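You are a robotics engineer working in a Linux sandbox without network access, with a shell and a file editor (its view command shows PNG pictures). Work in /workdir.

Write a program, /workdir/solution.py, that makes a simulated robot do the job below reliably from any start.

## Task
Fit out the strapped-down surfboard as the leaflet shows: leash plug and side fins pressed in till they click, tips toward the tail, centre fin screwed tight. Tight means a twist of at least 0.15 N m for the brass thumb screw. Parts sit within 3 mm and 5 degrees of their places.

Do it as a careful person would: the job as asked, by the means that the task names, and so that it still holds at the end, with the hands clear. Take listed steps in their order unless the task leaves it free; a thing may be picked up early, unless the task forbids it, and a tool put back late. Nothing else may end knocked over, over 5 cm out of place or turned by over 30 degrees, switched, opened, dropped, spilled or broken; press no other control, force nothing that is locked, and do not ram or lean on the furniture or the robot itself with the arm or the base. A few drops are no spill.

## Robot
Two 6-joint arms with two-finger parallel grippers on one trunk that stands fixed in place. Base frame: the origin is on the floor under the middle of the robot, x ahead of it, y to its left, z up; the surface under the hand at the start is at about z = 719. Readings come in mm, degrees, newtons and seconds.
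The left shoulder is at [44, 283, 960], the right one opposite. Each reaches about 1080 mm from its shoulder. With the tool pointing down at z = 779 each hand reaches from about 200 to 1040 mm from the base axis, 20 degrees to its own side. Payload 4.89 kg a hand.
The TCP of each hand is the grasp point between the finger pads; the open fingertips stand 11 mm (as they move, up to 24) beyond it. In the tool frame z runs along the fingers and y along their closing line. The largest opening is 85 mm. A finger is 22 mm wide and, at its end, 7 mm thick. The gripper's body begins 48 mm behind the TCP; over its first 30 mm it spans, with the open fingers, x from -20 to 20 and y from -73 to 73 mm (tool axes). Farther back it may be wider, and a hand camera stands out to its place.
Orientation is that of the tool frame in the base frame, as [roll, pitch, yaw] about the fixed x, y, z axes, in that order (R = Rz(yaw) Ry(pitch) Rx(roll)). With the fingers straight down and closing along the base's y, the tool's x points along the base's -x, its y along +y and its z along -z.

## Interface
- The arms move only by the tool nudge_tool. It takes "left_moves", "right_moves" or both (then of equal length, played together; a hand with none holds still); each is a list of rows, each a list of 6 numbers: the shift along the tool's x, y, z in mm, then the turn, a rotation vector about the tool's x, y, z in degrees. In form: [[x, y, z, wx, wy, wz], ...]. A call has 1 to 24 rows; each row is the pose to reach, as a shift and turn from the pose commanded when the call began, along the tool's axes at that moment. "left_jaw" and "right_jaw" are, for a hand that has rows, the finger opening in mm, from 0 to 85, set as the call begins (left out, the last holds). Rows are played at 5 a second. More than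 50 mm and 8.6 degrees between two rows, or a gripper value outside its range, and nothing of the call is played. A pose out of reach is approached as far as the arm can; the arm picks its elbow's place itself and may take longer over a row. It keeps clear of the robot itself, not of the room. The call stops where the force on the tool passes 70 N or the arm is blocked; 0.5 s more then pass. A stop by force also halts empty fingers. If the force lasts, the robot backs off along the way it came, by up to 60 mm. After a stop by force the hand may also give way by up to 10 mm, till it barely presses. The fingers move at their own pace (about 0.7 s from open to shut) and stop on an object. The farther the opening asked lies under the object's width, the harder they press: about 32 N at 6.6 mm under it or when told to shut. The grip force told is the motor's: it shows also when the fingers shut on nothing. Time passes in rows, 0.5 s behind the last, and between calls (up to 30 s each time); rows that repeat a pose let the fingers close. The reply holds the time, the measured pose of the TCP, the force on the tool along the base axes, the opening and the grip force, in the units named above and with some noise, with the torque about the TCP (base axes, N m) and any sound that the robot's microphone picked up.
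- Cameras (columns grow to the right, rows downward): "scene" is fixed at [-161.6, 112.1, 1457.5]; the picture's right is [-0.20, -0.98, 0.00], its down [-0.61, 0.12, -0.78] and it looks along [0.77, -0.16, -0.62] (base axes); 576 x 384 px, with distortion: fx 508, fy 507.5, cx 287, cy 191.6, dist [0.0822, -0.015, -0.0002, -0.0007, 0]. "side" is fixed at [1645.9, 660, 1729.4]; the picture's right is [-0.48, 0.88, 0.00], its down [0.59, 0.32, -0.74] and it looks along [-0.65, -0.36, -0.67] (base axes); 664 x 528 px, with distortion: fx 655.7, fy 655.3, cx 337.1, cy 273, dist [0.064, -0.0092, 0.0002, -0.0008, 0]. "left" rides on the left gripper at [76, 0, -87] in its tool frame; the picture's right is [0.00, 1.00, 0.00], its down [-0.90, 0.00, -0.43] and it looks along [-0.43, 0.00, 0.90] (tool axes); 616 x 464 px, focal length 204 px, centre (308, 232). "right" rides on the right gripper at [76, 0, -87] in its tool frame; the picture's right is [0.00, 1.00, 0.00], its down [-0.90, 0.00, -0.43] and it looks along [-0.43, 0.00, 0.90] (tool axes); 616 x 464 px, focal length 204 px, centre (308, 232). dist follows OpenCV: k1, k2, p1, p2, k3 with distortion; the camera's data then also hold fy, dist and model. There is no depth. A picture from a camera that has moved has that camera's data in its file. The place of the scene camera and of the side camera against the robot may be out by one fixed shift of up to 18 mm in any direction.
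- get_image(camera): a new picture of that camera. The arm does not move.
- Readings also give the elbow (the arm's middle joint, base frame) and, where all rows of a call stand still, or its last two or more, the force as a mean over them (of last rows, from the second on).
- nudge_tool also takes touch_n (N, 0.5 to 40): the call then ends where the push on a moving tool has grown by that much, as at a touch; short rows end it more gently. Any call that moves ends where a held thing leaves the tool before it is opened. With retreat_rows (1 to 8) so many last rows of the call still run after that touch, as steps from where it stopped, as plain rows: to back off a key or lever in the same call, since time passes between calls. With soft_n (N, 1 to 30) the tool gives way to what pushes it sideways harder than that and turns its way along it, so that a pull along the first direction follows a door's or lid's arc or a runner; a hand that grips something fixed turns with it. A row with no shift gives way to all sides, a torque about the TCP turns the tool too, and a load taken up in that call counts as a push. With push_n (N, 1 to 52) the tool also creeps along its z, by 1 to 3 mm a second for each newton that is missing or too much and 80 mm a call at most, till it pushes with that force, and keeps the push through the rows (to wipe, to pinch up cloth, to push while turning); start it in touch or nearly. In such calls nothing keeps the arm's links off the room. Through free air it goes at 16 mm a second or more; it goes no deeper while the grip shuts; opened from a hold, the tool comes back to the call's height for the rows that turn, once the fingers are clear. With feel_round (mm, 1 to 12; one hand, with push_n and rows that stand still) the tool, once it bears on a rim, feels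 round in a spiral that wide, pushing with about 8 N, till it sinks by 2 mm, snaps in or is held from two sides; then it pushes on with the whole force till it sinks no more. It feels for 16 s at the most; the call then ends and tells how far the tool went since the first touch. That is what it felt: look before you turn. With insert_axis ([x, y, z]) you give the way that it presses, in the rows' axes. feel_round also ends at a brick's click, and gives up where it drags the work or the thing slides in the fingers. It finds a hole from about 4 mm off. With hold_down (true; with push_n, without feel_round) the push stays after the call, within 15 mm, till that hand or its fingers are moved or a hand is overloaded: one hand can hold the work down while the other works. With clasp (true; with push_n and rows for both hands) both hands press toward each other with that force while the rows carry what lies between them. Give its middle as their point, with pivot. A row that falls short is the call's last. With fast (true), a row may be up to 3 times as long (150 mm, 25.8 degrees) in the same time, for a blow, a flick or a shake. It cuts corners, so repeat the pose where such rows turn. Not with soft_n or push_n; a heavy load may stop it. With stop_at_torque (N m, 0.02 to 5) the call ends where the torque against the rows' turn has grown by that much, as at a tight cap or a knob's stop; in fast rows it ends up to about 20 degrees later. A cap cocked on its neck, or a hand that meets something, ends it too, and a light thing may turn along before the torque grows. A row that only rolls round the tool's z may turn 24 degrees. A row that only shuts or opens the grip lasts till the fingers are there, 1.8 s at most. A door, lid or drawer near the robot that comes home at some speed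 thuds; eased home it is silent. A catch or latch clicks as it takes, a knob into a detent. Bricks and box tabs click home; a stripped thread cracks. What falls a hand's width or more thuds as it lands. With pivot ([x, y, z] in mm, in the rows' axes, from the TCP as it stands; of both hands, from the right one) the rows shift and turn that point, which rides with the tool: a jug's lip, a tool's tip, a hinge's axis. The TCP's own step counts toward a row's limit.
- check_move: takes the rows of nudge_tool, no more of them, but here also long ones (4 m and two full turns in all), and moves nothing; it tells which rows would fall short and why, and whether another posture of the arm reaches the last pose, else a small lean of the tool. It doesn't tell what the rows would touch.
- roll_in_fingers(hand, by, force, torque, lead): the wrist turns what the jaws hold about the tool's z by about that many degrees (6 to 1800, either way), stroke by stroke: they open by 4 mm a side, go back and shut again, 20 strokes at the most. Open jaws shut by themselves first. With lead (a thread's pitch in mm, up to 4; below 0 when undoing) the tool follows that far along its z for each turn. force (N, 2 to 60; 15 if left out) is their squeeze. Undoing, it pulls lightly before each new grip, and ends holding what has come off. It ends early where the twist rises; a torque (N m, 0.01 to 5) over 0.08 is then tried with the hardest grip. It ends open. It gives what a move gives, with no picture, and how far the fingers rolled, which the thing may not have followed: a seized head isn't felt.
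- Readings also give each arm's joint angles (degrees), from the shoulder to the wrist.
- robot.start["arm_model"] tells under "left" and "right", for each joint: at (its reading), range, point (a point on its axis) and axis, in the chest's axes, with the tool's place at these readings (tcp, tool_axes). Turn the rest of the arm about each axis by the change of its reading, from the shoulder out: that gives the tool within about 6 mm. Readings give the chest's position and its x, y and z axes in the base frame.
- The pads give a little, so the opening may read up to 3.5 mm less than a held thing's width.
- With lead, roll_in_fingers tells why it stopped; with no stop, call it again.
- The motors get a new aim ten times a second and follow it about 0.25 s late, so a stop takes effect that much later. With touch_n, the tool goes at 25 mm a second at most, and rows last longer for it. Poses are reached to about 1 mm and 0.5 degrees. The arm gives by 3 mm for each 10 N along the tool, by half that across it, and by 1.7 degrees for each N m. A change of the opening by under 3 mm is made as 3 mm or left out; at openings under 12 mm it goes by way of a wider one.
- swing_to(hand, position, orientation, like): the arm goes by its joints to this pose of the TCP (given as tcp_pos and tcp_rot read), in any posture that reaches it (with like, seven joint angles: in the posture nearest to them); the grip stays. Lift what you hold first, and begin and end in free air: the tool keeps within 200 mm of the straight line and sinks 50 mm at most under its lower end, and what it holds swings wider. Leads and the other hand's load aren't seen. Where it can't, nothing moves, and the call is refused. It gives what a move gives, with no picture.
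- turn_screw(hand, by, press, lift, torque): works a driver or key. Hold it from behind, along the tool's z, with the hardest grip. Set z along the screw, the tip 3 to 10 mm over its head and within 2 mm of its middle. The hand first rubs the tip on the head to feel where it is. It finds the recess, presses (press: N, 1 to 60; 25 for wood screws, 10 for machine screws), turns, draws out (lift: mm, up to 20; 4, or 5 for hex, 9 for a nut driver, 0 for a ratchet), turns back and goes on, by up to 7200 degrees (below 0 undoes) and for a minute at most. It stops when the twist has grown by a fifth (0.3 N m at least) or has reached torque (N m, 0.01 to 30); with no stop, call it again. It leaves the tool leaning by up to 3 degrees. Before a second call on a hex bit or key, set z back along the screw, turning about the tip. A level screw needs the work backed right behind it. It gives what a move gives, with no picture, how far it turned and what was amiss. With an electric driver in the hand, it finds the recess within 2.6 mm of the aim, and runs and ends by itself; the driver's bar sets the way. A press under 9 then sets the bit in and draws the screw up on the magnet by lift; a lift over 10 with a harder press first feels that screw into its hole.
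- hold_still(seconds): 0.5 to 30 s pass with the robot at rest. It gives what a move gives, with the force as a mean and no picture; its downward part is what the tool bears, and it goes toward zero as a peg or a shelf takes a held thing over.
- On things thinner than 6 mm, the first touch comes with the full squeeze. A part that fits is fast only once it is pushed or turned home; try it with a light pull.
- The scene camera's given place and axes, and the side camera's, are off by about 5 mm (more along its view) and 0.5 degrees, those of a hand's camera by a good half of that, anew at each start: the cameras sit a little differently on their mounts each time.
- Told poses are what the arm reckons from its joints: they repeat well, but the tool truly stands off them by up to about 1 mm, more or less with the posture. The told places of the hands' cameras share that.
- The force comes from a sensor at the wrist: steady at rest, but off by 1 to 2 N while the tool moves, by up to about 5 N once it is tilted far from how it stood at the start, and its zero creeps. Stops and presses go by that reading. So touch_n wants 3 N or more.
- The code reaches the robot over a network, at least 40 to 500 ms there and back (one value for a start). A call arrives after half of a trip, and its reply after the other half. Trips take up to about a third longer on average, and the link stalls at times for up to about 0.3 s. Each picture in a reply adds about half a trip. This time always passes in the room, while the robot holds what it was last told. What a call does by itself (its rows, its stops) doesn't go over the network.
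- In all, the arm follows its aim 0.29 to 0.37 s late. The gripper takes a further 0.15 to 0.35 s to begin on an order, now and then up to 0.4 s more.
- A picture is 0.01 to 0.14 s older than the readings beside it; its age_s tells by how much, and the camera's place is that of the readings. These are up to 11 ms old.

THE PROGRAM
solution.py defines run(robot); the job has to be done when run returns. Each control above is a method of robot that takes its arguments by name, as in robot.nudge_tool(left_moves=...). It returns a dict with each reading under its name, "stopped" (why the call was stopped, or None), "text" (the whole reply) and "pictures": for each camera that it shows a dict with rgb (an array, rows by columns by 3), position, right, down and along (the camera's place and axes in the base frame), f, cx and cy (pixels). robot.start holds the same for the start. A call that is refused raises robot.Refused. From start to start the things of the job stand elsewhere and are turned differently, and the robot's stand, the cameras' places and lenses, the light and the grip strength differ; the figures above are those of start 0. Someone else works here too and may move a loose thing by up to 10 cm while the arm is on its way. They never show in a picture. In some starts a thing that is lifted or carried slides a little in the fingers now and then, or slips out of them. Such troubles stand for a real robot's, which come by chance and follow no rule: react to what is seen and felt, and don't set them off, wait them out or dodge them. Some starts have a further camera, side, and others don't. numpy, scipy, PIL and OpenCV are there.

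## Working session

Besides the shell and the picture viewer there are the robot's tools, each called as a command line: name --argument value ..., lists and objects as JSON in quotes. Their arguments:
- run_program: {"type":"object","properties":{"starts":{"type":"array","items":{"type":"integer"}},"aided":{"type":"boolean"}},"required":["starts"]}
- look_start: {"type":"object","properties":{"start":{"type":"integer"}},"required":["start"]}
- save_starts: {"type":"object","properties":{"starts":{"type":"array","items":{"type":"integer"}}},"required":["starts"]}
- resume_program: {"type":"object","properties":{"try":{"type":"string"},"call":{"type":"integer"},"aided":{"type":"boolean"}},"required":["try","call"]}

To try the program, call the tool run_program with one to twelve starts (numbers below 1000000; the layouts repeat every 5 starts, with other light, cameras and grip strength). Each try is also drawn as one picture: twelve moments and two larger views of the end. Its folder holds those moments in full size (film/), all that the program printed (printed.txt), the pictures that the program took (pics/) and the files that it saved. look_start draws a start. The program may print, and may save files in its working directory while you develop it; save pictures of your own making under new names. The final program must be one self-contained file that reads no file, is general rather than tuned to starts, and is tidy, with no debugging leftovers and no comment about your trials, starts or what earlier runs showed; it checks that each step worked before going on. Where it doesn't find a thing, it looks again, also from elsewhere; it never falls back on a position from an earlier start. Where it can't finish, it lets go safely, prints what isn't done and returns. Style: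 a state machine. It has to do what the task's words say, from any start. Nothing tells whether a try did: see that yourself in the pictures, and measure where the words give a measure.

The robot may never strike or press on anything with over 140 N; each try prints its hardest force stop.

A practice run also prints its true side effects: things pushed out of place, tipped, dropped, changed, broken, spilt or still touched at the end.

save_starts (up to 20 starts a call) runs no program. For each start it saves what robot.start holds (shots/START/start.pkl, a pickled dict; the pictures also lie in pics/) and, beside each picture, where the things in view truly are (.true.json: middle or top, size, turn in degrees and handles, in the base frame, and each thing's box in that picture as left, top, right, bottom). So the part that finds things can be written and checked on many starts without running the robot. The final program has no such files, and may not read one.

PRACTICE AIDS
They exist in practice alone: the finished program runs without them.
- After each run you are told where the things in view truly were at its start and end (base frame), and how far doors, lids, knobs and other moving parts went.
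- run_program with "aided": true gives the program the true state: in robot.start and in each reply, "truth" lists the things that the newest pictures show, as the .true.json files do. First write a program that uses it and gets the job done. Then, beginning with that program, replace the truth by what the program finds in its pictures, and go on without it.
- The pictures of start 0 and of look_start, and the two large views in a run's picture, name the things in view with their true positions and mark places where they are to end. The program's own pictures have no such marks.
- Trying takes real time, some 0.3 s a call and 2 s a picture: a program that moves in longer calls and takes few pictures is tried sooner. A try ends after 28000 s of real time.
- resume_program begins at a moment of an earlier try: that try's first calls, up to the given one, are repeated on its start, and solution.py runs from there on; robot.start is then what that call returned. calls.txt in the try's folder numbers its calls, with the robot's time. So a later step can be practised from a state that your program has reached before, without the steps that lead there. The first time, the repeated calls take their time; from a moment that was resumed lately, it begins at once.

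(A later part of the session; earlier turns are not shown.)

```bash
cd /workdir && sed -n 1,330p src/5_job.py
```

```text
# ------------------------------------------------------------------------- state machine

class State(Enum):
    SURVEY = auto()
    CALIBRATE = auto()
    STUDY_RACK = auto()
    CHOOSE = auto()
    LOCATE = auto()
    DRAG = auto()
    GRASP = auto()
    CARRY = auto()
    SET_DOWN = auto()
    ENTER = auto()
    PRESS_FIN = auto()
    PRESS_PLUG = auto()
    TIGHTEN = auto()
    INSPECT = auto()
    RECOVER = auto()
    SHOW = auto()
    SEARCH = auto()
    GIVE_UP = auto()
    FINISH = auto()
    DONE = auto()


FASTENING = {PLUG: State.PRESS_PLUG, SCREW: State.TIGHTEN}
SETBACKS_PER_STEP = 10
ROUNDS_PER_STEP = 16
SEARCH_AREAS = ((140, -40, 30), (-150, 0, 30), (30, -20, -75), (350, -70, 30),
                (-420, 0, 30), (140, 200, 30), (-150, -190, -75))


def search_pattern(shape):
    """The offsets at which a part's foot is tried, the nearest first."""
    if isinstance(shape, Fin):
        offsets = itertools.product((0, 1.6, -1.6), np.arange(-4, 5) * 0.7)
    else:
        offsets = [(1.1 * (i + j / 2), 0.95 * j) for i, j in itertools.product(range(-3, 4), repeat=2)]
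    return sorted((offset for offset in offsets if norm(offset) < 3.4), key=norm)


class Job:
    """Each state is the method of its name; it returns the next state or raises Trouble."""

    def __init__(self, robot):
        self.link = Link(robot)
        self.arms = [Arm(self.link, name) for name in ("left", "right")]
        self.bench = None
        self.todo = leaflet(1)
        self.setbacks = self.rounds = 0
        self.shunned = []
        self.arm = self.part = self.grip = self.place = None
        self.site = None    # the board's pose as the working hand finds it round the place
        self.held = None    # the part's pose in the tool frame
        self.clicks = 0     # how many had been heard before the part was entered

    def run(self):
        state = State.SURVEY
        while state is not State.DONE:
            try:
                state = getattr(self, state.name.lower())()
            except Trouble as trouble:
                print(f"{state.name}: {trouble}")
                state = self.after_trouble_in(state)
        print("Not done: " + ", ".join(step.name for step in self.todo) if self.todo else "All parts are fitted.")

    def after_trouble_in(self, state):
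        self.setbacks += 1
        if state is State.FINISH:
            return State.DONE
        if state is State.GIVE_UP:
            return State.FINISH
        if self.setbacks > SETBACKS_PER_STEP:
            return State.GIVE_UP
        return state if self.part is None else State.RECOVER

    # ---- moves that several states share

    def way_to(self, arm, goal, *load):
        way = self.bench.route(arm, goal, *load)
        if way is None:
            raise Trouble(f"there is no clear way for the {arm.name} arm")
        return way

    def travel(self, arm, goal, jaw):
        """Takes an empty hand to a pose; while a part is astray, it feels its way down."""
        way = self.way_to(arm, goal, max(jaw, arm.opening))
        if self.part and self.part.suspects:
            arm.glide(*way[:-1], jaw=jaw)
            arm.glide(goal, step=10, touch=8)
        else:
            arm.glide(*way, jaw=jaw)

    def park(self, arm):
        rest = arm.upright(arm.base + (390, arm.side * 180, 140))
        if gap(arm.aim, rest)[0] > 20:
            self.travel(arm, rest, arm.opening)

    def look_from(self, arm, tool, jaw=85):
        if self.held is None:
            self.park(self.bench.other(arm))
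        self.travel(arm, tool, jaw)
        return arm.look()

    def look_at(self, point, frame, bearings, slant, nearest):
        """Yields a free hand's view of a point for each choice of bearings in a level frame, if there is one."""
        arms = [arm for arm in self.arms if self.held is None or arm is not self.arm]
        taken = []
        for choice in bearings:
            wishes = [(frame @ pose(rz=bearing) @ pose(ry=slant))[:3, 2] for bearing in choice]
            if lookout := self.bench.lookout(arms, point, wishes, taken, nearest, self.part):
                view = self.look_from(*lookout)
                taken.append(unit(view.camera[:3, 3] - point))
                yield view

    def holding(self):
        return self.held is not None and self.grip.width[0] < self.arm.opening < self.grip.width[1]

    def check_hold(self):
        if not self.holding():
            raise Trouble(f"the {self.part.shape.name} is not in the fingers")

    def lift(self, height):
        self.arm.glide(self.arm.within_reach(raised(self.arm.aim, height), 1), step=5)

    def bring(self, tool):
        """Carries the held part to a pose of the tool."""
        arm = self.arm
        self.park(self.bench.other(arm))
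        arm.glide(*self.way_to(arm, arm.within_reach(tool, 2), arm.opening, self.part, self.held), step=30)
        self.check_hold()

    def let_go(self):
        arm = self.arm
        self.part.pose, self.held = arm.tool @ self.held, None
        arm.set_jaw(self.grip.opening)
        arm.glide(arm.within_reach(arm.aim @ pose(z=-self.grip.run_in), 1), step=12)

    def tool_for(self, depth, offset=(0, 0)):
        """The pose of the tool that has the held part's foot this deep at its place."""
        return self.site @ pose(*offset, self.place.sunk - depth) @ self.place.pose @ inv(self.held)

    def foot(self):
        """The offset and the depth of the held part's foot at its place."""
        offset = apply(inv(self.site) @ self.arm.tool @ self.held - self.place.pose, -UP * self.part.shape.depth)
        return offset[:2], self.place.sunk - offset[2]

    def bear_down(self, enough):
        """Presses harder step by step, keeping the tool over one spot, till enough() or 50 N; then eases off."""
        arm = self.arm
        spot = arm.tool[:3, 3]
        for _ in range(30):
            drift = (arm.tool[:3, 3] - spot)[:2] * (arm.force[2] > 6)
            arm.move(pose(*(-0.6 * drift), -2.5) @ arm.aim, step=1.3)
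            print('   press', (arm.tool[:3, 3] - spot) @ self.site[:3, :3], 'tool over mouth', round(arm.tool[2, 3] - self.site[2, 3], 1), 'F', arm.force @ self.site[:3, :3], arm.opening)  # DBG
            done = enough()
            if done or arm.force[2] > 50:
                break
        arm.move(placed(arm.aim, (*spot[:2], arm.tool[2, 3])), step=4)
        return done

    # ---- finding the work

    def survey(self):
        """Finds the board and the rack roughly, in the first pictures or else from other places."""
        arms = {arm.name: arm for arm in self.arms}
        pictures = self.link.robot.start["pictures"]
        if self.setbacks:
            for arm in self.arms:
                out = (380 + 90 * (self.setbacks % 3), arm.side * (-80 + 160 * (self.setbacks % 2)), 220)
                tool = arm.upright(arm.base + out)
                arm.glide(raised(arm.aim, max(0, tool[2, 3] - arm.aim[2, 3])), tool)
            pictures = {name: self.link.call("get_image", camera=name)["pictures"][name] for name in pictures}
        views = [View(picture, arms.get(name)) for name, picture in pictures.items()]
        fits = [fit for fit in (find_board(view, self.arms[0].base[2] - 150) for view in views) if fit]
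        if not fits:
            raise Trouble("the board's fin boxes are not in sight")
        bench = Bench(self.arms, max(fits, key=lambda fit: fit.count).pose)
        for view in views:
            view.balance(bench.board)
        around = bench.board @ pose(100, 0, RACK_OVER_TABLE - BOARD_OVER_TABLE)
        rack, order, score = find_rack(views, around, 450, 6, range(-180, 180, 10))
        print('survey', len(fits), score, six(inv(bench.board) @ rack))  # DBG
        if score < 0.15:
            raise Trouble("the rack of fins is not in sight")
        bench.stock_rack(rack, order)
        self.bench, self.todo = bench, leaflet(bench.far_side)
        return State.CALIBRATE

    def calibrate(self):
        """Finds each hand camera's true seat, and the board's pose, from views of the flanges."""
        bench = self.bench
        boards = {}
        for arm in sorted(self.arms, key=lambda arm: -norm(arm.base - bench.rack[:3, 3])):
            over = apply(bench.board, (-140 + 10 * self.setbacks, -30 * bench.far_side, 170 + 5 * self.setbacks))
            middle = arm.within_reach(placed(DOWN, over), 35)[:3, 3]
            tools = [arm.upright(middle - UP * drop, roll)
                     for drop, roll in ((0, -50), (0, 120), (115, 120), (115, 30), (115, -60))]
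            tools += [arm.upright(middle - UP * 170) @ pose(rx=lean) @ pose(z=-130) for lean in (-28, 28)]
            views = [self.look_from(arm, arm.within_reach(tool, 15)) for tool in tools]
            first = find_board(views[0], bench.board[2, 3]) or find_board(views[1], bench.board[2, 3])
            mount, fit = fit_mount(views, first.pose if first else bench.board)
            print(arm.name, six(mount).round(2), round(fit.share, 2), fit.count, six(fit.pose).round(2))  # DBG
            if fit.share < 0.8 or fit.count < 600:
                raise Trouble(f"the {arm.name} camera's views of the board do not agree")
            arm.mount, arm.calibrated, bench.board = mount, True, fit.pose
            arm.gains = views[1].balance(bench.board)
            boards[arm] = fit.pose
        bench.board = between(*boards.values(), 0.5)
        for arm, board in boards.items():
            arm.bias = apply(board - bench.board, (-140, 0, 0))
            arm.aim = pose(*-arm.bias) @ arm.aim
        return State.STUDY_RACK

    def study_rack(self):
        """Finds the rack, its fins, the plug and the screw from close above."""
        bench = self.bench
        arm = min(self.arms, key=lambda arm: norm(arm.base - bench.rack[:3, 3]))
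        around = placed(bench.board, (*bench.rack[:2, 3], bench.table + RACK_OVER_TABLE))
        tools = [around @ pose(-20 - 10 * self.setbacks, y, 190 + 15 * self.setbacks) @ DOWN for y in (-120, 0, 110)]
        tools = [arm.rolled(tool, np.clip(arm.posture(tool).roll, -150, 150)) for tool in tools]
        views = [self.look_from(arm, arm.within_reach(tool, 15)) for tool in tools]
        rack, order, score = find_rack(views, around, 90 + 30 * self.setbacks, 3, range(-180, 180, 4))
        fit = fit_rack(views, rack, dict(zip(RACK_SLOTS, order)), (6, 6, 0.3, 0, 0, 2), (7, 4, 2))
        print(arm.name, 'rack', score, six(inv(rack) @ fit.pose), fit.share, six(inv(bench.board) @ fit.pose))  # DBG
        if score < 0.15 or fit.share < 0.55:
            raise Trouble("the fins in the rack are not made out")
        bench.stock_rack(fit.pose, order)
        bench.find_table_edge(views)
        for view, part in itertools.product(views, bench.parts):
            view.hide(apply(part.pose, part.shape.crown), 2)
        for shape in (PLUG, SCREW):
            found = bench.find(views, shape, bench.rack[:3, 3], 240, [bench.rack @ pose(*RACK_SCREW)])
            bench.parts.append(Part(shape, found.pose))
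        self.setbacks = 0
        return State.CHOOSE

    # ---- fetching

    @property
    def seat(self):
        """Where the present step's part ends, in the board's frame."""
        step = self.todo[0]
        return pose(step.x, step.y, step.shape.seated)

    def stands_in(self):
        """Whether the plug or the screw stands in its mouth, a loose plug with its bar along the board."""
        shape, offset = self.part.shape, inv(self.bench.board @ self.seat) @ self.part.pose
        turned = shape is PLUG and offset[2, 3] > 8 and abs(wrap(heading(offset[:3, 0]), 180)) > 3
        inside = norm(offset[:2, 3]) < 3 and offset[2, 3] + shape.seated < shape.standing + 3 and tilt(offset) < 10
        return isinstance(shape, Round) and inside and not turned

    def choose(self):
        """Ticks off a step whose part is home; else picks the part, arm, grip and place for the next move."""
        if not self.todo:
            return State.FINISH
        bench, step = self.bench, self.todo[0]
        parts = [part for part in bench.parts if part.shape is step.shape and not part.fitted]
        parts = [part for part in parts if part.slot is None] or parts
        self.part = parts[0]
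        offset = inv(bench.board @ self.seat) @ self.part.pose
        if self.part.fastened and norm(offset[:3, 3]) < 3 and tilt(offset) < 4:
            self.part.fitted, self.setbacks, self.rounds, self.shunned = True, 0, 0, []
            self.todo.pop(0)
            return State.CHOOSE
        self.rounds += 1
        if self.rounds > ROUNDS_PER_STEP:
            return State.GIVE_UP
        if self.stands_in():
            return FASTENING[step.shape]
        self.part.turn_seen = tilt(self.part.pose) < 3
        for allowed in (1, 2, None):
            plans = [(bench.plan(part, bench.places(step, part)[:allowed], self.shunned), part) for part in parts]
            move, self.part = min(plans, key=lambda plan: plan[0].cost)
            if move.cost < np.inf:
                _, self.arm, self.grip, self.part.pose, self.place = move
                print(step.name, self.arm.name, 'cost', round(move.cost), 'slot', self.part.slot, 'grip', six(self.grip.hold @ DOWN), self.grip.firm, 'to', six(self.place.pose), self.place.final)  # DBG
                return State.LOCATE
        raise Trouble(f"no hand can bring the {step.shape.name} to its place")

    def locate(self):
        """Brings the open hand up to the part and sees where that is now."""
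        arm, grip, part, bench = self.arm, self.grip, self.part, self.bench
        self.shunned.append(part.pose @ grip.hold)
        ready = grip.hold @ pose(z=-grip.run_in)
        if isinstance(part.shape, Round):
            views = []
            for height in (65, 0):
                tool = arm.within_reach(raised(part.pose @ ready, height), 1)
                views.append(self.look_from(arm, tool, grip.opening))
                fit = bench.fit_loose(views, part.shape, part.pose, height_known=True)
                print('  located', six(inv(part.pose) @ fit.pose), round(fit.share, 2), expect(part, fit.pose), truth_of(part))  # DBG
                if fit.share < 0.55:
                    raise Trouble(f"the {part.shape.name} is no longer where it was")
                part.pose = fit.pose
        else:
            view = self.look_from(arm, part.pose @ ready, grip.opening)
            if part.slot is not None:
                stock = {other.slot: other.shape for other in bench.parts if other.slot is not None}
                fit = fit_rack([view], bench.rack, stock, (1, 1, 0.3, 0, 0, 0.2), (3, 2))
                print('  located', six(inv(part.pose) @ fit.pose @ pose(y=part.slot)), round(fit.share, 2), fit.count)  # DBG
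                part.pose = fit.pose @ pose(y=part.slot)
            elif tilt(part.pose) > 60 and face_in_sight(view, part.shape, part.pose):
                fit = fit_part([view], part.shape, part.pose, (2, 2, 0, 0, 0, 2), (5, 3, 2), pose(*part.pose[:3, 3]))
                print('  located', six(inv(part.pose) @ fit.pose), round(fit.share, 2), fit.count)  # DBG
                if fit.share < 0.45:
                    raise Trouble(f"the {part.shape.name} is no longer where it was")
                part.pose = fit.pose
        return State.DRAG if grip.drags else State.GRASP

    def drag(self):
        """Bears on a flat fin's tab with the fingertips and slides it toward its place, as far as the arm can go."""
        arm, grip, part, bench = self.arm, self.grip, self.part, self.bench
        path = drag_path(part.shape, part.pose, bench.board @ self.place.pose)
        path = [part.pose, *itertools.takewhile(lambda where: bench.strain(arm, grip, part, where) < np.inf, path)]
        arm.glide(raised(part.pose @ grip.hold, 3), step=5, touch=6)
        part.pose = path[-1]
        arm.move(*(raised(where @ grip.hold, -3) for where in path[:1] * 3 + path), step=8)
        print('  dragged', len(path), arm.force, arm.opening)  # DBG
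        self.lift(50)
        return State.SEARCH

    def grasp(self):
        """Shuts the fingers on the part and lifts it clear."""
        arm, grip, part = self.arm, self.grip, self.part
        self.held, part.slot = inv(grip.hold), None
        if not arm.move(part.pose @ grip.hold, step=5, touch=6):
            print('  touched', six(inv(arm.tool) @ part.pose @ grip.hold), arm.force)  # DBG
```

```bash
cd /workdir && sed -n 331,600p src/5_job.py
```

```text
            if gap(arm.tool, part.pose @ grip.hold)[0] > 6:
                raise Trouble(f"the hand met something at the {part.shape.name}")
            arm.move(placed(arm.aim, arm.tool[:3, 3] + 0.5 * UP), step=3)
        offset = six(inv(arm.tool) @ part.pose @ grip.hold)
        self.held = pose(*(offset * (1, 0, 1, 0, 1, 0))) @ self.held
        arm.set_jaw(0)
        print('  shut', arm.opening, arm.read('gripper_force'), arm.force, six(inv(arm.aim) @ arm.tool))  # DBG
        self.check_hold()
        self.shunned.pop()
        part.fastened = False
        self.lift(26)
        return State.CARRY

    def carry(self):
        """Brings the part over its place, and sees where exactly that is."""
        arm, shape, bench = self.arm, self.part.shape, self.bench
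        self.site = bench.board
        self.bring(self.tool_for(-40))
        arm.glide(self.tool_for(-20), step=5, touch=5)
        view = arm.look()
        self.check_hold()
        if self.grip.by_edges:
            fit = fit_part([view], shape, arm.tool @ self.held, (3, 1, 2, 0.5, 4, 0.3), (8, 4, 2))
            print('  in hand', six(inv(arm.tool @ self.held) @ fit.pose), round(fit.share, 2))  # DBG
            self.held = inv(arm.tool) @ fit.pose
        print('  expect', expect(self.part, arm.tool @ self.held), arm.opening, truth_of(self.part, arm.tool @ self.held))  # DBG
        if not self.place.sunk:
            return State.SET_DOWN
        view.hide(apply(arm.tool @ self.held, shape.hull), 2)
        self.site = board_near(view, bench.board, self.place.pose)
        if shape is SCREW:
            hole = ring_edges((*self.seat[:2, 3], -1.5), 2.3, 24)
            fit = fit_pose([(view, hole, any_edge)], self.site, (1, 0.5, 0, 0, 0, 0), (3, 2))
            print('  hole', six(inv(self.site) @ fit.pose), round(fit.share, 2), fit.count)  # DBG
            self.site = fit.pose
        return State.ENTER

    def set_down(self):
        """Lays the part on the board, to take it anew."""
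        self.arm.move(self.tool_for(-4), step=3, touch=4)
        self.arm.move(self.tool_for(0), step=0.8, touch=3)
        self.let_go()
        return State.SEARCH

    # ---- fitting

    def probe(self, offset, rim):
        """Moves the held part to an offset just over the rim and feels down.  False if walls keep it from that offset."""
        arm, shape = self.arm, self.part.shape
        if not arm.move(self.tool_for(rim - 1.5, offset), step=2, touch=4, rest=3) or norm(arm.force[:2]) > 2.2:
            return norm(offset) == 0 or norm(arm.force[:2]) < 1.2 * abs(arm.force[2])
        arm.settle()
        if not arm.move(self.tool_for(rim + shape.entry + 2, offset), step=0.8, touch=3, rest=3):
            if isinstance(shape, Round):
                arm.move(raised(arm.aim, -2.5), step=1, rest=3)    # a light push lets the chamfer guide it
        return True

    def enter(self):
        """Lowers the part's foot into the mouth; where it meets the rim, it is tried a little beside."""
        arm, shape = self.arm, self.part.shape
        self.clicks, rim = self.link.clicks(), 0.0
        for offset in search_pattern(shape):
            walled_in = not self.probe(offset, rim)
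            self.check_hold()
            at, sunk = self.foot()
            print('   aim', np.array(offset), 'at', at, round(sunk, 1), 'F', arm.force @ self.site[:3, :3], walled_in)  # DBG
            if walled_in or sunk > min(rim, rim / 2) + shape.entry:
                break
            rim = sunk
            if rim < (-2.5 if isinstance(shape, Fin) else -12):
                raise Trouble(f"the {shape.name} touches too early")
            arm.move(self.tool_for(rim - 1, offset), step=3, rest=0)
        else:
            raise Trouble(f"the {shape.name} does not go in")
        self.site = pose(*0.2 * arm.force[:2]) @ self.site @ pose(*at)
        arm.move(self.tool_for(sunk + 0.5), rest=3)
        if isinstance(shape, Fin):
            return State.PRESS_FIN
        self.let_go()
        return FASTENING[shape]

    def press_fin(self):
        """Presses a side fin till it clicks and the centre fin till it bottoms; one to be taken anew is only stood in."""
        arm, part = self.arm, self.part
        home = self.place.final and self.grip.firm
        clicks = self.clicks + (home and part.shape is not TEAL)
        arm.move(self.tool_for(11), step=2, touch=5, rest=3)
        print('   deep', self.foot(), arm.force)  # DBG
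        if not self.bear_down(lambda: self.link.clicks() >= clicks and arm.force[2] > (12 if home else 1.5)):
            raise Trouble(f"the {part.shape.name} did not go home")
        part.fastened = home
        self.let_go()
        return State.INSPECT

    def measure(self, view, where):
        """Sees how the part sits in its mouth, which leaves it little play but in height.  False if it is not made out."""
        bench, part, shape = self.bench, self.part, self.part.shape
        self.site = board_near(view, bench.board, where)
        play = (2, 0.3, 3, 0.3, 3, 0) if isinstance(shape, Fin) else (0.3, 0.3, 3, 0, 0, 0)
        home = self.site @ where
        fit = best_of(fit_part([view], shape, raised(home, rise), play, (6, 3, 2), floor=home[2, 3] - shape.seated)
                      for rise in (shape.standing - shape.seated, 0))
        if shape is PLUG:
            fit = fit._replace(pose=fit.pose @ pose(rz=bar_turn([view], fit.pose)))
        print('  sits', shape.name, six(inv(home) @ fit.pose), round(fit.share, 2), fit.count, 'paint', round(paint_share([view], shape, fit.pose, shape.core), 2), view.arm.name, six(inv(fit.pose) @ view.camera)[:3], truth_of(part, fit.pose))  # DBG
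        made_out = fit.share > 0.55 and fit.count > 20 and paint_share([view], shape, fit.pose, shape.core) > 0.2
        if made_out:
            part.pose = bench.board @ inv(self.site) @ fit.pose
        return made_out

    def stand_over(self):
        """Sets the hand that reaches best upright over the plug or screw, and sees how that stands."""
        shape = self.part.shape
        tool = self.bench.board @ pose(*self.seat[:2, 3], shape.standing + fingertip(36) + 10) @ DOWN
        self.arm = max(self.arms, key=lambda arm: min(8, arm.posture(tool).slack) + (arm is self.arm))
        if not self.measure(self.look_from(self.arm, tool, 36), self.seat):
            raise Trouble(f"the {shape.name} does not stand in its place")

    def press_plug(self):
        """Presses the plug with the shut fingers till it clicks and lies low."""
        self.stand_over()
        if not self.stands_in():
            return State.CHOOSE
        arm = self.arm
        home = self.site @ self.seat @ pose(z=fingertip(0)) @ DOWN
        arm.set_jaw(0)
        arm.move(raised(home, -5), step=1, touch=3)
        self.bear_down(lambda: self.link.clicks() > self.clicks and arm.force[2] > 20)
        self.part.fastened = arm.tool[2, 3] - home[2, 3] < 2
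        print('   proud', arm.tool[2, 3] - home[2, 3])  # DBG
        self.lift(40)
        if not self.part.fastened:
            raise Trouble("the leash plug did not go home")
        return State.INSPECT

    def tighten(self):
        """Rolls the screw in the fingers till the twist is well over what counts as tight."""
        self.stand_over()
        if not self.stands_in():
            return State.CHOOSE
        arm = self.arm
        arm.glide(self.site @ self.seat @ pose(z=fingertip(24) - 4.2) @ DOWN, step=4, touch=5)
        for _ in range(6):
            stopped = self.link.call("roll_in_fingers", hand=arm.name, by=720, force=20, torque=0.25, lead=0.4)["stopped"]
            print('   roll', self.link.readings.get('fingers rolled'), stopped, arm.tool[2, 3] - self.site[2, 3], arm.force)  # DBG
            if stopped:
                break
        self.part.fastened = "rose to the torque" in str(stopped)
        arm.reset_aim()
        self.lift(25)
        if not self.part.fastened:
            raise Trouble("the thumb screw did not come tight")
        return State.INSPECT

    def inspect(self):
        """Looks at the part from aside, and from other sides if need be, to measure how it sits in its mouth."""
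        bench, part = self.bench, self.part
        where = self.seat if part.fastened else self.place.pose
        part.pose = bench.board @ where
        middle = apply(part.pose, part.shape.core).mean(axis=0)
        if not any(self.measure(view, where) for view in self.look_at(middle, bench.board, ((90, -90), (60,), (-120,)), 55, 170)):
            raise Trouble(f"the {part.shape.name} is not seen in its place")
        return State.CHOOSE

    # ---- setbacks and the end

    def recover(self):
        """Frees the hand after a setback, and has the part looked at anew, in the fingers or where it lies."""
        self.link.call("hold_still", seconds=2)
        for arm in self.arms:
            arm.reset_aim()
        if self.holding():
            return State.SHOW
        if self.held is not None:
            self.let_go()
        return State.SEARCH

    def show(self):
        """Has the other hand's camera look at the held part, to learn how it now sits in the fingers."""
        arm, part, shape, bench = self.arm, self.part, self.part.shape, self.bench
        foot = apply(arm.tool @ self.held, -UP * shape.depth)
        self.lift(max(5, 45 - (foot - bench.ground(foot))[2]))
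        part.pose = arm.tool @ self.held
        open_side = pose(rz=heading(arm.tool[:3, 1]) + 90 * (arm.opening > 15))
        views = list(self.look_at(apply(part.pose, -UP * 25), open_side, ((25, 205), (-25, 155)), 55, 170))
        for view in views:
            view.hide_hand(arm)
        views.append(arm.look())
        self.check_hold()
        play = (8, 3, 8, 4, 8, 4) if self.grip.by_edges else (8, 0, 8, 0, 8, 0)
        sags, reaches = ((0, 12, 25), (18, 12, 6, 3, 2)) if isinstance(shape, Fin) else ((0, 4, 8), (6, 3, 2))
        fit = best_of(fit_part(views, shape, raised(part.pose, -sag), play, reaches, arm.tool) for sag in sags)
        print('  shown', six(inv(part.pose) @ fit.pose), round(fit.share, 2), fit.count, len(views), expect(part, fit.pose), truth_of(part, fit.pose))  # DBG
        if fit.share < 0.5:
            raise Trouble(f"the {shape.name} is not made out in the fingers")
        self.held = inv(arm.tool) @ fit.pose
        self.grip = self.grip._replace(hold=inv(self.held))
        self.place = bench.plan(part, bench.places(self.todo[0], part), in_hand=(arm, self.grip)).place
        return State.CARRY

    def search(self):
        """Seeks the part from three sides, round its last place and then all over; a find is confirmed from close by."""
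        bench, part, shape = self.bench, self.part, self.part.shape

        def find_round(point, half, slant, nearest):
            views = [bench.mask(view, part, point)
                     for view in self.look_at(point, bench.board, ((110,), (0,), (-110,)), slant, nearest)]
            fit = bench.find(views, shape, point, half, [part.suspects[-1], part.first_pose, bench.board @ self.seat])
            print('  found' if half > 100 else 'Found', shape.name, round(fit.share, 2), fit.count, apply(inv(bench.board) @ fit.pose, shape.middle).round(), expect(part, fit.pose), truth_of(part, fit.pose))  # DBG
            part.suspects += [fit.pose] * (fit.share > 0.45)
            return fit.share

        part.slot, part.suspects = None, part.suspects + [part.pose]
        last = np.r_[part.pose[:2, 3], bench.board[2, 3] + 30]
        for point in (last, *apply(bench.board, np.multiply(SEARCH_AREAS, (1, bench.far_side, 1)))):
            if find_round(point, 270, 30, 290) > 0.45:
                if find_round(apply(part.suspects[-1], shape.middle), 60, 42, 170) > 0.62:
                    part.pose, part.suspects = part.suspects[-1], []
                    return State.CHOOSE
        print(f"The {shape.name} is nowhere to be seen.")
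        return State.GIVE_UP

    def give_up(self):
        """Lowers what is still held till it rests on the bare table, and lets go."""
        if self.holding():
            spot = self.bench.ground(apply(self.bench.board, (140, 0, 0)))
            self.lift(26)
            under = self.arm.aim[2, 3] - apply(self.arm.aim @ self.held, self.part.shape.hull)[:, 2].min()
            self.bring(placed(self.arm.aim, spot + UP * (under + 110)))
            self.arm.move(raised(self.arm.aim, -115), step=4, touch=4)
        if self.held is not None:
            self.let_go()
        return State.FINISH

    def finish(self):
        """Takes both hands clear of the work."""
        for arm in self.arms if self.bench else ():
            self.park(arm)
        return State.DONE


def run(robot):
    Job(robot).run()
```

```bash
cd /workdir && cat src/3_vision.py
```

```text
# -------------------------------------------------------------------------------- vision

Fit = namedtuple("Fit", "pose share count")


class View:
    """A picture with its camera."""

    def __init__(self, picture, arm=None):
        self.rgb = cv2.GaussianBlur(np.asarray(picture["rgb"], np.float32), (0, 0), 0.7)
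        turn = Rotation.from_matrix(np.c_[picture["right"], picture["down"], picture["along"]])
        self.told = pose(*picture["position"], *turn.as_rotvec(degrees=True))
        self.focal = np.array([picture["f"], picture.get("fy", picture["f"])])
        self.centre = np.array([picture["cx"], picture["cy"]]) - 0.5
        self.bulge = picture.get("dist", (0, 0))[:2]
        self.camera, self.gains = self.told, np.ones(3)
        self.hidden = np.zeros(self.rgb.shape[:2], np.uint8)
        self._likeness = {}
        self.arm = arm  # DBG
        if arm:
            self.camera, self.gains = pose(*-arm.bias) @ self.told @ arm.mount, arm.gains
            self.hide_hand(arm)

    def _stretch(self, flat):
        square = np.minimum(np.sum(flat ** 2, axis=-1, keepdims=True), 2)
        return 1 + self.bulge[0] * square + self.bulge[1] * square ** 2

    def pixels(self, points):
        """Where points given in the camera's frame show."""
        flat = points[..., :2] / np.maximum(points[..., 2:], 1)
        return flat * self._stretch(flat) * self.focal + self.centre

    def project(self, points):
        return self.pixels(apply(inv(self.camera), points))

    def on_level(self, pixels, height):
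        """Where the rays of these pixels meet a level plane."""
        flat = (pixels - self.centre) / self.focal
        flat = flat / self._stretch(flat / self._stretch(flat))
        rays = np.c_[flat, np.ones(len(flat))] @ self.camera[:3, :3].T
        eye = self.camera[:3, 3]
        return eye + rays * (height - eye[2]) / np.minimum(rays[:, 2:], -1e-3)

    def hide(self, points, margin):
        """Leaves what lies behind these points out of all searches."""
        hull = cv2.convexHull(np.clip(self.project(points), -5000, 5000).round().astype(np.int32))
        cv2.fillConvexPoly(self.hidden, hull, 1)
        cv2.polylines(self.hidden, [hull], True, 1, 2 * margin)

    def hide_hand(self, arm):
        for block in hand_blocks(arm.opening):
            self.hide(apply(arm.tool, block), 3 if arm.calibrated else 10)

    def sample(self, pixels, image=None):
        """The values at a grid of pixels, and whether each is in plain sight."""
        grid = np.clip(pixels, -9, 9999).astype(np.float32)
        values = cv2.remap(self.rgb if image is None else image, grid, None, cv2.INTER_LINEAR,
                           borderMode=cv2.BORDER_REPLICATE)
        return values, cv2.remap(self.hidden, grid, None, cv2.INTER_NEAREST, borderValue=1) == 0

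    def balance(self, board):
        """Finds the gains that make the board's paint white in this camera."""
        spots = [(x, y, 0) for x in range(-330, 0, 30) for y in (-65, -40, 40, 65)]
        values, in_sight = self.sample(self.project(apply(board, spots))[None])
        values = values[in_sight]
        values = values[(values.min(axis=1) > 0.6 * values.max(axis=1)) & (values.min(axis=1) > 70)]
        if len(values) >= 8:
            self.gains = np.median(values.mean(axis=1, keepdims=True) / values, axis=0)
        return self.gains

    def likeness(self, shape):
        """From 0 to 1: how much each pixel looks like the paint of this part."""
        if shape not in self._likeness:
            hue, saturation, _ = cv2.split(cv2.cvtColor(np.float32(self.rgb * self.gains), cv2.COLOR_RGB2HSV))
            astray = wrap(hue - shape.paint.hue) / shape.paint.width
            self._likeness[shape] = np.exp(-0.5 * astray ** 2) * np.clip((saturation - shape.paint.dull) / 0.25, 0, 1)
        return self._likeness[shape]


def dark_to_light(inner, outer):
    """Judges the edge of a dark flange on the white board."""
    return (outer.min(axis=-1) > 1.25 * inner.min(axis=-1) + 10) & (inner.min(axis=-1) > 0.5 * inner.max(axis=-1))


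def hollow(inner, outer):
    """Judges the edge of the dark well in the plug."""
    return inner[..., 0] < 0.8 * outer[..., 0]


def any_edge(inner, outer):
    return np.ones(inner.shape[:2])


def paint_ends(colour):
    """Judges edges that have this colour inside and another one outside."""
    def tint(rgb):
        return (rgb + 4) / np.sum(rgb + 4, axis=-1, keepdims=True)

    def judge(inner, outer):
        near, far = (norm(tint(side) - tint(colour), axis=-1) for side in (inner, outer))
        return np.exp(-(near / 0.16) ** 2) * np.clip(0.25 + (far - near) / 0.06, 0.02, 1)
    return judge


def find_edges(view, to_camera, outline, judge, reach):
    """Seeks each sample of an outline within `reach` pixels.

    Returns the points found, their pixels and normals, and how many samples were in sight.
    """
    points = outline[:, 0]
    at, ahead, outside = (view.pixels(apply(to_camera, points + 0.2 * shift))
                          for shift in (0, outline[:, 1], outline[:, 2]))
    along = unit(ahead - at)
    normal = along[:, ::-1] * (1, -1)
    normal *= np.sign(np.sum(normal * (outside - at), axis=1, keepdims=True))
    steps = np.arange(-reach - 2.5, reach + 2.51, 0.5)
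    grid = at[:, None] + steps[:, None] * normal[:, None]
    profile = np.mean([view.sample(grid + shift * along[:, None])[0] for shift in (-1, 0, 1)], axis=0)
    in_sight = view.sample(grid)[1]
    slope = profile[:, 6:-2] - profile[:, 2:-6]
    grey = slope.mean(axis=-1, keepdims=True)
    strength = norm(grey + 2 * (slope - grey), axis=-1)
    score = strength * judge(profile[:, :-8], profile[:, 8:]) * in_sight[:, :-8] * in_sight[:, 8:]
    score *= np.exp(-0.5 * (steps[4:-4] / reach) ** 2)
    peaks = (strength[:, 1:-1] >= strength[:, :-2]) & (strength[:, 1:-1] > strength[:, 2:])
    score = score[:, 1:-1] * peaks
    rows, best = np.arange(len(points)), score.argmax(axis=1)
    before, top, after = (strength[rows, best + i] for i in range(3))
    shift = steps[5:-5][best] + 0.25 * (before - after) / np.minimum(before - 2 * top + after, -1e-6)
    found = score[rows, best] > 7
    pixels = at + shift[:, None] * normal
    return points[found], pixels[found], normal[found], int(in_sight[:, len(steps) // 2].sum())


def adjust(sightings, to_camera, spread, reaches):
    """Finds the numbers that lay outlines on the edges in the pictures.

    sightings: (view, outline, judge); to_camera(numbers, view) poses the outline; spread is how
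    far from zero each number is expected.  Returns the numbers, and the share and the count of
    samples that then lie on an edge.
    """
    spread = np.r_[spread, 0.4]
    free = spread > 0
    scaled = np.zeros(free.sum())

    def numbers(values):
        full = np.zeros(len(spread))
        full[free] = values * spread[free]
        return full[:-1], full[-1]

    def misses(values):
        guess, bloom = numbers(values)
        poses = {view: to_camera(guess, view) for view in views}
        return np.concatenate([np.sum((view.pixels(apply(poses[view], points)) - pixels) * normal, axis=1) + bloom
                               for view, points, pixels, normal, _ in edges])

    def costs(values):
        miss = misses(values) / softness
        return np.r_[np.sign(miss) * np.sqrt(np.log1p(miss ** 2)), values]

    views = {view for view, _, _ in sightings}
    for reach in reaches:
        softness = max(0.6, reach / 4)
        edges = [(view, *find_edges(view, to_camera(numbers(scaled)[0], view), outline, judge, reach))
                 for view, outline, judge in sightings]
        scaled = least_squares(costs, scaled, max_nfev=25).x
    count = int(np.sum(np.abs(misses(scaled)) < 1.2))
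    return numbers(scaled)[0], count / max(1, sum(edge[-1] for edge in edges)), count


def fit_pose(sightings, guess, spread, reaches, axes=None):
    """Refines the pose of a thing; spread is given along and about these axes, or else its own."""
    sightings = [sighting for sighting in sightings if len(sighting[1])]
    if not sightings:
        return Fit(guess, 0.0, 0)
    axes = guess if axes is None else axes
    within = inv(axes) @ guess
    change, share, count = adjust(
        sightings, lambda x, view: inv(view.camera) @ axes @ pose(*x) @ within, spread, reaches)
    return Fit(axes @ pose(*change) @ within, share, count)


def best_of(fits):
    """The fit with the most samples on an edge, less those that found none."""
    return max(fits, key=lambda fit: fit.count * (2 - 1 / max(fit.share, 0.01)) - 1000 * (fit.share < 0.3))


def board_sightings(views):
    return [(view, BOARD_EDGES, dark_to_light) for view in views]


def fit_mount(views, guess):
    """How a hand's camera truly sits on its mount, and the level pose of the board that the views show."""
    found, share, count = adjust(
        board_sightings(views), lambda x, view: inv(view.told @ pose(*x[:6])) @ guess @ pose(*x[6:]),
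        (3, 3, 4, 0.5, 0.5, 0.5, 8, 8, 8, 0.1, 0.1, 2), (14, 8, 4, 2, 2))
    return pose(*found[:6]), Fit(guess @ pose(*found[6:9], rz=found[11]), share, count)


def colour_of(view, shape, where):
    values, in_sight = view.sample(view.project(apply(where, shape.core))[None])
    return np.median(values[in_sight] if in_sight.any() else values[0], axis=0)


def face_in_sight(view, fin, where):
    in_sight = view.sample(view.project(apply(where, fin.core))[None])[1]
    return in_sight.mean() > 0.5 and abs(unit(apply(inv(where), view.camera[:3, 3]))[1]) > 0.45


def fit_part(views, shape, guess, spread, reaches, axes=None, floor=0.0):
    """Refines the pose of a part by what shows of it above the floor's height."""
    sightings = []
    for view in views:
        eye = apply(inv(guess), view.camera[:3, 3])
        outline = shape.outline(eye)
        outline = outline[apply(guess, outline[:, 0])[:, 2] > floor]
        if isinstance(shape, Fin):
            sightings.append((view, outline, paint_ends(colour_of(view, shape, guess))))
        else:
            sightings.append((view, outline, any_edge))
            if unit(eye)[2] > 0.3:
                sightings.append((view, shape.ring, hollow if shape is PLUG else any_edge))
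    return fit_pose(sightings, guess, spread, reaches, axes)


def fit_loose_fin(views, fin, guess, floor):
    """Refines the pose of a fin that stands, leans or lies on a floor of this height."""
    axes = pose(*apply(guess, fin.middle))
    fit = fit_part(views, fin, guess, (4, 4, 4, 4, 4, 4), (6, 3, 2), axes, (floor + 4) * (tilt(guess) < 60))
    flat = fin.flattened(fit.pose, floor)
    lies_flat = gap(flat, fit.pose)[1] < 6 and abs(apply(fit.pose, fin.middle)[2] - floor) < 8
    return fit._replace(pose=flat) if lies_flat else fit


def fit_loose_round(views, shape, guess, floor, height_known=False):
    """Refines the pose of the plug or screw on a floor of this height; an upright plug gets the turn of its bar."""
    axes, rise = pose(*apply(guess, shape.middle)), 0.1 if height_known else 2
    lean, height = min(shape.rests, key=lambda rest: abs(rest[0] - tilt(guess)))
    if abs(lean - tilt(guess)) > 7:
        return fit_part(views, shape, guess, (3, 3, rise, 10, 10, 10), (9, 5, 3, 2), axes, floor - 1)
    guess = axes @ pose(0, 0, 0, *(lean - tilt(guess)) * unit(np.cross(UP, guess[:3, 2]))) @ inv(axes) @ guess
    fit = fit_part(views, shape, guess, (3, 3, rise, 0, 0, 15 * bool(lean % 180)), (6, 3, 2), axes, floor - 1)
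    hovers = apply(fit.pose, shape.middle)[2] - floor - height
    where = raised(fit.pose, -hovers * (abs(hovers) < 2))
    return fit._replace(pose=where @ pose(rz=bar_turn(views, where) if shape is PLUG and lean == 0 else 0))


def paint_share(views, shape, where, spots):
    """How much these spots of a part at this pose would have its own colour in the pictures."""
    samples = [view.sample(view.project(apply(where, spots))[None], view.likeness(shape)) for view in views]
    return sum(values[in_sight].sum() for values, in_sight in samples) / sum(1 + seen.sum() for _, seen in samples)


def board_near(view, board, place):
    """The board's pose as this picture shows it round a place on it, if enough flanges are in sight."""
    point = place[:3, 3] * (1, 1, 0)
    outline = BOARD_EDGES - [point, (0, 0, 0), (0, 0, 0)]
    outline = outline[norm(outline[:, 0], axis=1) < 130]
    fit = fit_pose([(view, outline, dark_to_light)], board @ pose(*point), (1.5, 1.5, 0.7, 0, 0, 0.3), (4, 2, 2))
    print('  board near', six(inv(board @ pose(*point)) @ fit.pose), round(fit.share, 2), fit.count)  # DBG
    return fit.pose @ pose(*-point) if fit.share > 0.6 and fit.count > 25 else board


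def find_board(view, height):
    """Matches dark patches on white with the pattern of the flanges; its scale gives the height."""
    white = cv2.morphologyEx(view.rgb.min(axis=2), cv2.MORPH_CLOSE, np.ones((41, 41), np.uint8))
    dark = (view.rgb.max(axis=2) < 0.65 * white) & (white > 60) & (view.hidden == 0)
    count, labels, stats, _ = cv2.connectedComponentsWithStats(dark.astype(np.uint8))
    patches = []
    for label in range(1, count):
        if 12 < stats[label, cv2.CC_STAT_AREA] < 8000:
            flat = view.on_level(np.argwhere(labels == label)[:, ::-1], height)[:, :2]
            middle, size, _ = cv2.minAreaRect(flat.astype(np.float32))
            if 18 < max(size) < 260 and 12 < min(size) < 60:
                patches.append((complex(*middle), max(size)))
    if len(patches) < 3:
        return None
    middles, lengths = (np.array(column) for column in zip(*patches))
    pattern = FLANGES[:, 0] + 1j * FLANGES[:, 1]
    best, match = 2.3, None
    for i, j in itertools.permutations(range(len(patches)), 2):
        for a, b in itertools.combinations(range(len(pattern)), 2):
            turn = (middles[i] - middles[j]) / (pattern[a] - pattern[b])
            if 0.65 < abs(turn) < 1.5:
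                expected = (pattern - pattern[a]) * turn + middles[i]
                miss = np.abs(expected[:, None] - middles) + 0.5 * np.abs(FLANGES[:, 2:3] * abs(turn) - lengths)
                score = np.maximum(0, 1 - miss.min(axis=1) / 20).sum()
                if score > best:
                    best, match = score, (expected[0], turn)
    if match is None:
        return None
    cup, turn = match
    eye = view.camera[:3, 3]
    guess = pose(*(eye + ((cup.real, cup.imag, height) - eye) / abs(turn)), rz=np.angle(turn, deg=True))
    fit = fit_pose(board_sightings([view]), guess, (10, 10, 10, 0, 0, 3), (5, 3, 2))
    return fit if fit.share > 0.5 and fit.count > 120 else None


def level_grid(frame, half, pitch):
    ticks = np.arange(-half, half + 0.01, pitch)
    x, y = np.meshgrid(ticks, ticks)
    return apply(frame, np.dstack([x, y, np.zeros_like(x)]))


def find_rack(views, around, half, pitch, turns):
    """Seeks a teal fin between side fins of either colour, on a level grid round a pose.

    Returns the rack's pose, the fin in each slot and a score from 0 to 1.
    """
    grid = level_grid(around, half + 150, pitch)
    evidence = {}
    for fin in (TEAL, ORANGE, YELLOW):
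        paint = [view.likeness(fin) for view in views]
        evidence[fin] = []
        for spot in fin.core:
            values, in_sight = np.swapaxes([view.sample(view.project(grid + UP * spot[2]), image)
                                            for view, image in zip(views, paint)], 0, 1)
            doubt = 0.3
            mean = (np.sum(np.sqrt(values) * in_sight, axis=0) / (in_sight.sum(axis=0) + doubt)) ** 2
            evidence[fin].append(mean.astype(np.float32))

    def blade(fin, y, turn):
        shifts = apply(pose(rz=turn), fin.core + (0, y, 0))[:, :2] / pitch
        return np.mean([cv2.warpAffine(layer, np.c_[np.eye(2), -shift], layer.shape)
                        for layer, shift in zip(evidence[fin], shifts)], axis=0)

    orders = [order[:2] + (TEAL,) + order[2:] for order in set(itertools.permutations((ORANGE, YELLOW) * 2))]
    best = (None, None, 0.0)
    for turn in turns:
        scores = {(fin, y): np.log(blade(fin, y, turn) + 0.02)
                  for y in RACK_SLOTS for fin in ((ORANGE, YELLOW) if y else (TEAL,))}
        for order in orders:
            total = np.exp((sum(scores[key] for key in zip(order, RACK_SLOTS)) + scores[TEAL, 0]) / 6)
            cell = np.unravel_index(total.argmax(), total.shape)
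            if total[cell] > best[2]:
                best = placed(around @ pose(rz=turn), grid[cell]), order, total[cell]
    return best


def fit_rack(views, guess, stock, spread, reaches):
    """Refines the rack's pose by its bolts and by the fins in it; stock maps a slot's y to its fin."""
    bolts = np.vstack([ring_edges(bolt, 4, 12) for bolt in RACK_BOLTS])
    sightings = [(view, bolts, any_edge) for view in views]
    for view, (y, fin) in itertools.product(views, stock.items()):
        outline = fin.outline(apply(inv(guess @ pose(y=y)), view.camera[:3, 3]))
        outline = outline[outline[:, 0, 2] > 0]
        if fin is TEAL:
            outline = np.vstack([outline, TONGUE_EDGES])
        sightings.append((view, outline + [(0, y, 0), (0, 0, 0), (0, 0, 0)],
                          paint_ends(colour_of(view, fin, guess @ pose(y=y)))))
    return fit_pose(sightings, guess, spread, reaches)


def round_spots(views, shape, ground):
    """The points of a grid over which two views see a patch like this round part, the likeliest first."""
    middles = ground + 12 * UP
    scores = []
    for view in views:
        ray = unit(middles - view.camera[:3, 3])
        across = unit(np.cross(ray, view.camera[:3, 1]))
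        paint, bounded, painted = view.likeness(shape), 0, 0
        for x, y, _ in ring_edges((0, 0, 0), 1, 12)[:, 0]:
            inner, outer = (view.project(middles + radius * (x * across + y * np.cross(ray, across))) for radius in (8.5, 17))
            (within, in_sight), (around, _) = view.sample(inner), view.sample(outer)
            bounded += np.minimum(5 * norm(within - around, axis=-1) / (norm(around, axis=-1) + 20), 1) * in_sight / 12
            painted += view.sample(inner, paint)[0] * (1 - 0.5 * view.sample(outer, paint)[0]) / 12
        scores.append(cv2.blur(bounded ** 3 * (0.1 + np.minimum(painted, 0.4)), (2, 2)))
    total = np.sort(scores, axis=0)[-2:].prod(axis=0)
    peaks = (total == ndimage.maximum_filter(total, 7)) & (total > 0.002)
    print('  spots', -np.sort(-total[peaks])[:6] * 100)  # DBG
    return ground[peaks][np.argsort(-total[peaks])]


def bar_turn(views, plug):
    """The turn of the plug's bright bar against the pose given."""
    turns, across = np.arange(-110, 110, 1.0), np.arange(-4, 4.1, 0.25)
    spots = np.array([[(x, y, -3.0) for x in (-7, -6, -5, -4, 4, 5, 6, 7)] for y in across])
    points = np.array([apply(plug @ pose(rz=turn), spots) for turn in turns])
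    values = sum(view.sample(view.project(points).reshape(len(turns), -1, 2))[0] for view in views)
    light = values[..., 1:].reshape(len(turns), len(across), -1).mean(axis=2)
    return wrap(turns[ndimage.gaussian_filter(light, (5, 3), mode="constant").max(axis=1).argmax()], 180)


def resting_poses(shape, point, rests):
    """The poses of a round part on this point of the ground, for each tilt and height given."""
    return [pose(*point + UP * height, rz=turn) @ pose(ry=-lean) @ pose(*-shape.middle)
            for lean, height in rests for turn in range(0, 360, 30 if lean % 180 else 360)]


def fin_poses(views, fin, ground, upright):
    """The likeliest poses of a fin that lies, leans or stands over a grid of points on the ground.

    Many poses climb at random toward having the fin's colour inside their outline and not round it.
    """
    chance = np.random.default_rng(0)
    paints = [np.float32(np.where(view.hidden, 0.3, view.likeness(fin))) for view in views]
    spots = np.vstack([fin.corners, fin.inside]) - fin.middle

    def contrast(middles, turns):
        points = middles[:, None] + spots @ turns.inv().as_matrix()
        total = 0
        for view, paint in zip(views, paints):
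            outline, inside = np.split(view.project(points), [len(fin.corners)], axis=1)
            outward = (np.roll(outline, -1, axis=1) - np.roll(outline, 1, axis=1))[..., ::-1] * (1, -1)
            outward *= np.sign(np.sum(outward * outline, axis=(1, 2), keepdims=True))
            for sign, pixels in ((1, inside), (-1, outline + 3 * unit(outward))):
                total += sign * cv2.remap(paint, np.float32(pixels), None, cv2.INTER_LINEAR).mean(axis=1)
        return total / len(views)

    points = np.vstack([ground[::2, ::2] + UP * height for height in (4, 35, 55)])
    votes = sum(np.prod(view.sample(view.project(points), paint), axis=0) for view, paint in zip(views, paints))
    weights = np.float64(votes).ravel() ** 6 + 1e-9
    count = 8000
    middles = chance.choice(points.reshape(-1, 3), 3 * count, p=weights / weights.sum())
    turns = Rotation.concatenate([
        Rotation.from_rotvec(chance.normal(0, 0.1, (count, 3))) * Rotation.from_matrix(upright[:3, :3]),
        Rotation.from_euler("xz", np.c_[chance.choice((-90, 90), count), chance.uniform(0, 360, count)], degrees=True),
        Rotation.from_quat(chance.normal(size=(count, 4)))])
    kept = (np.argsort(-contrast(middles, turns).reshape(3, count))[:, :60] + count * np.c_[0:3]).ravel()
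    for stride in np.geomspace(12, 0.8, 40):
        brood = np.repeat(kept, 10)
        steps = chance.normal(size=(len(brood), 6)) * stride * (np.arange(len(brood)) % 10 > 0)[:, None]
        middles = middles[brood] + 0.6 * steps[:, :3]
        turns = Rotation.from_rotvec(steps[:, 3:], degrees=True) * turns[brood]
        scores = contrast(middles, turns)
        kept = scores.reshape(-1, 10).argmax(axis=1) + np.arange(0, len(brood), 10)
    poses = []
    for i in kept[np.argsort(-scores[kept])]:
        found = pose(*middles[i], *turns[i].as_rotvec(degrees=True)) @ pose(*-fin.middle)
        if scores[i] > 0.2 and all(sum(gap(found, other)) > 30 for other in poses):
            poses.append(found)
            if len(poses) < 4: print('  fin pose', round(scores[i], 2), six(found))  # DBG
    return poses[:6]
```

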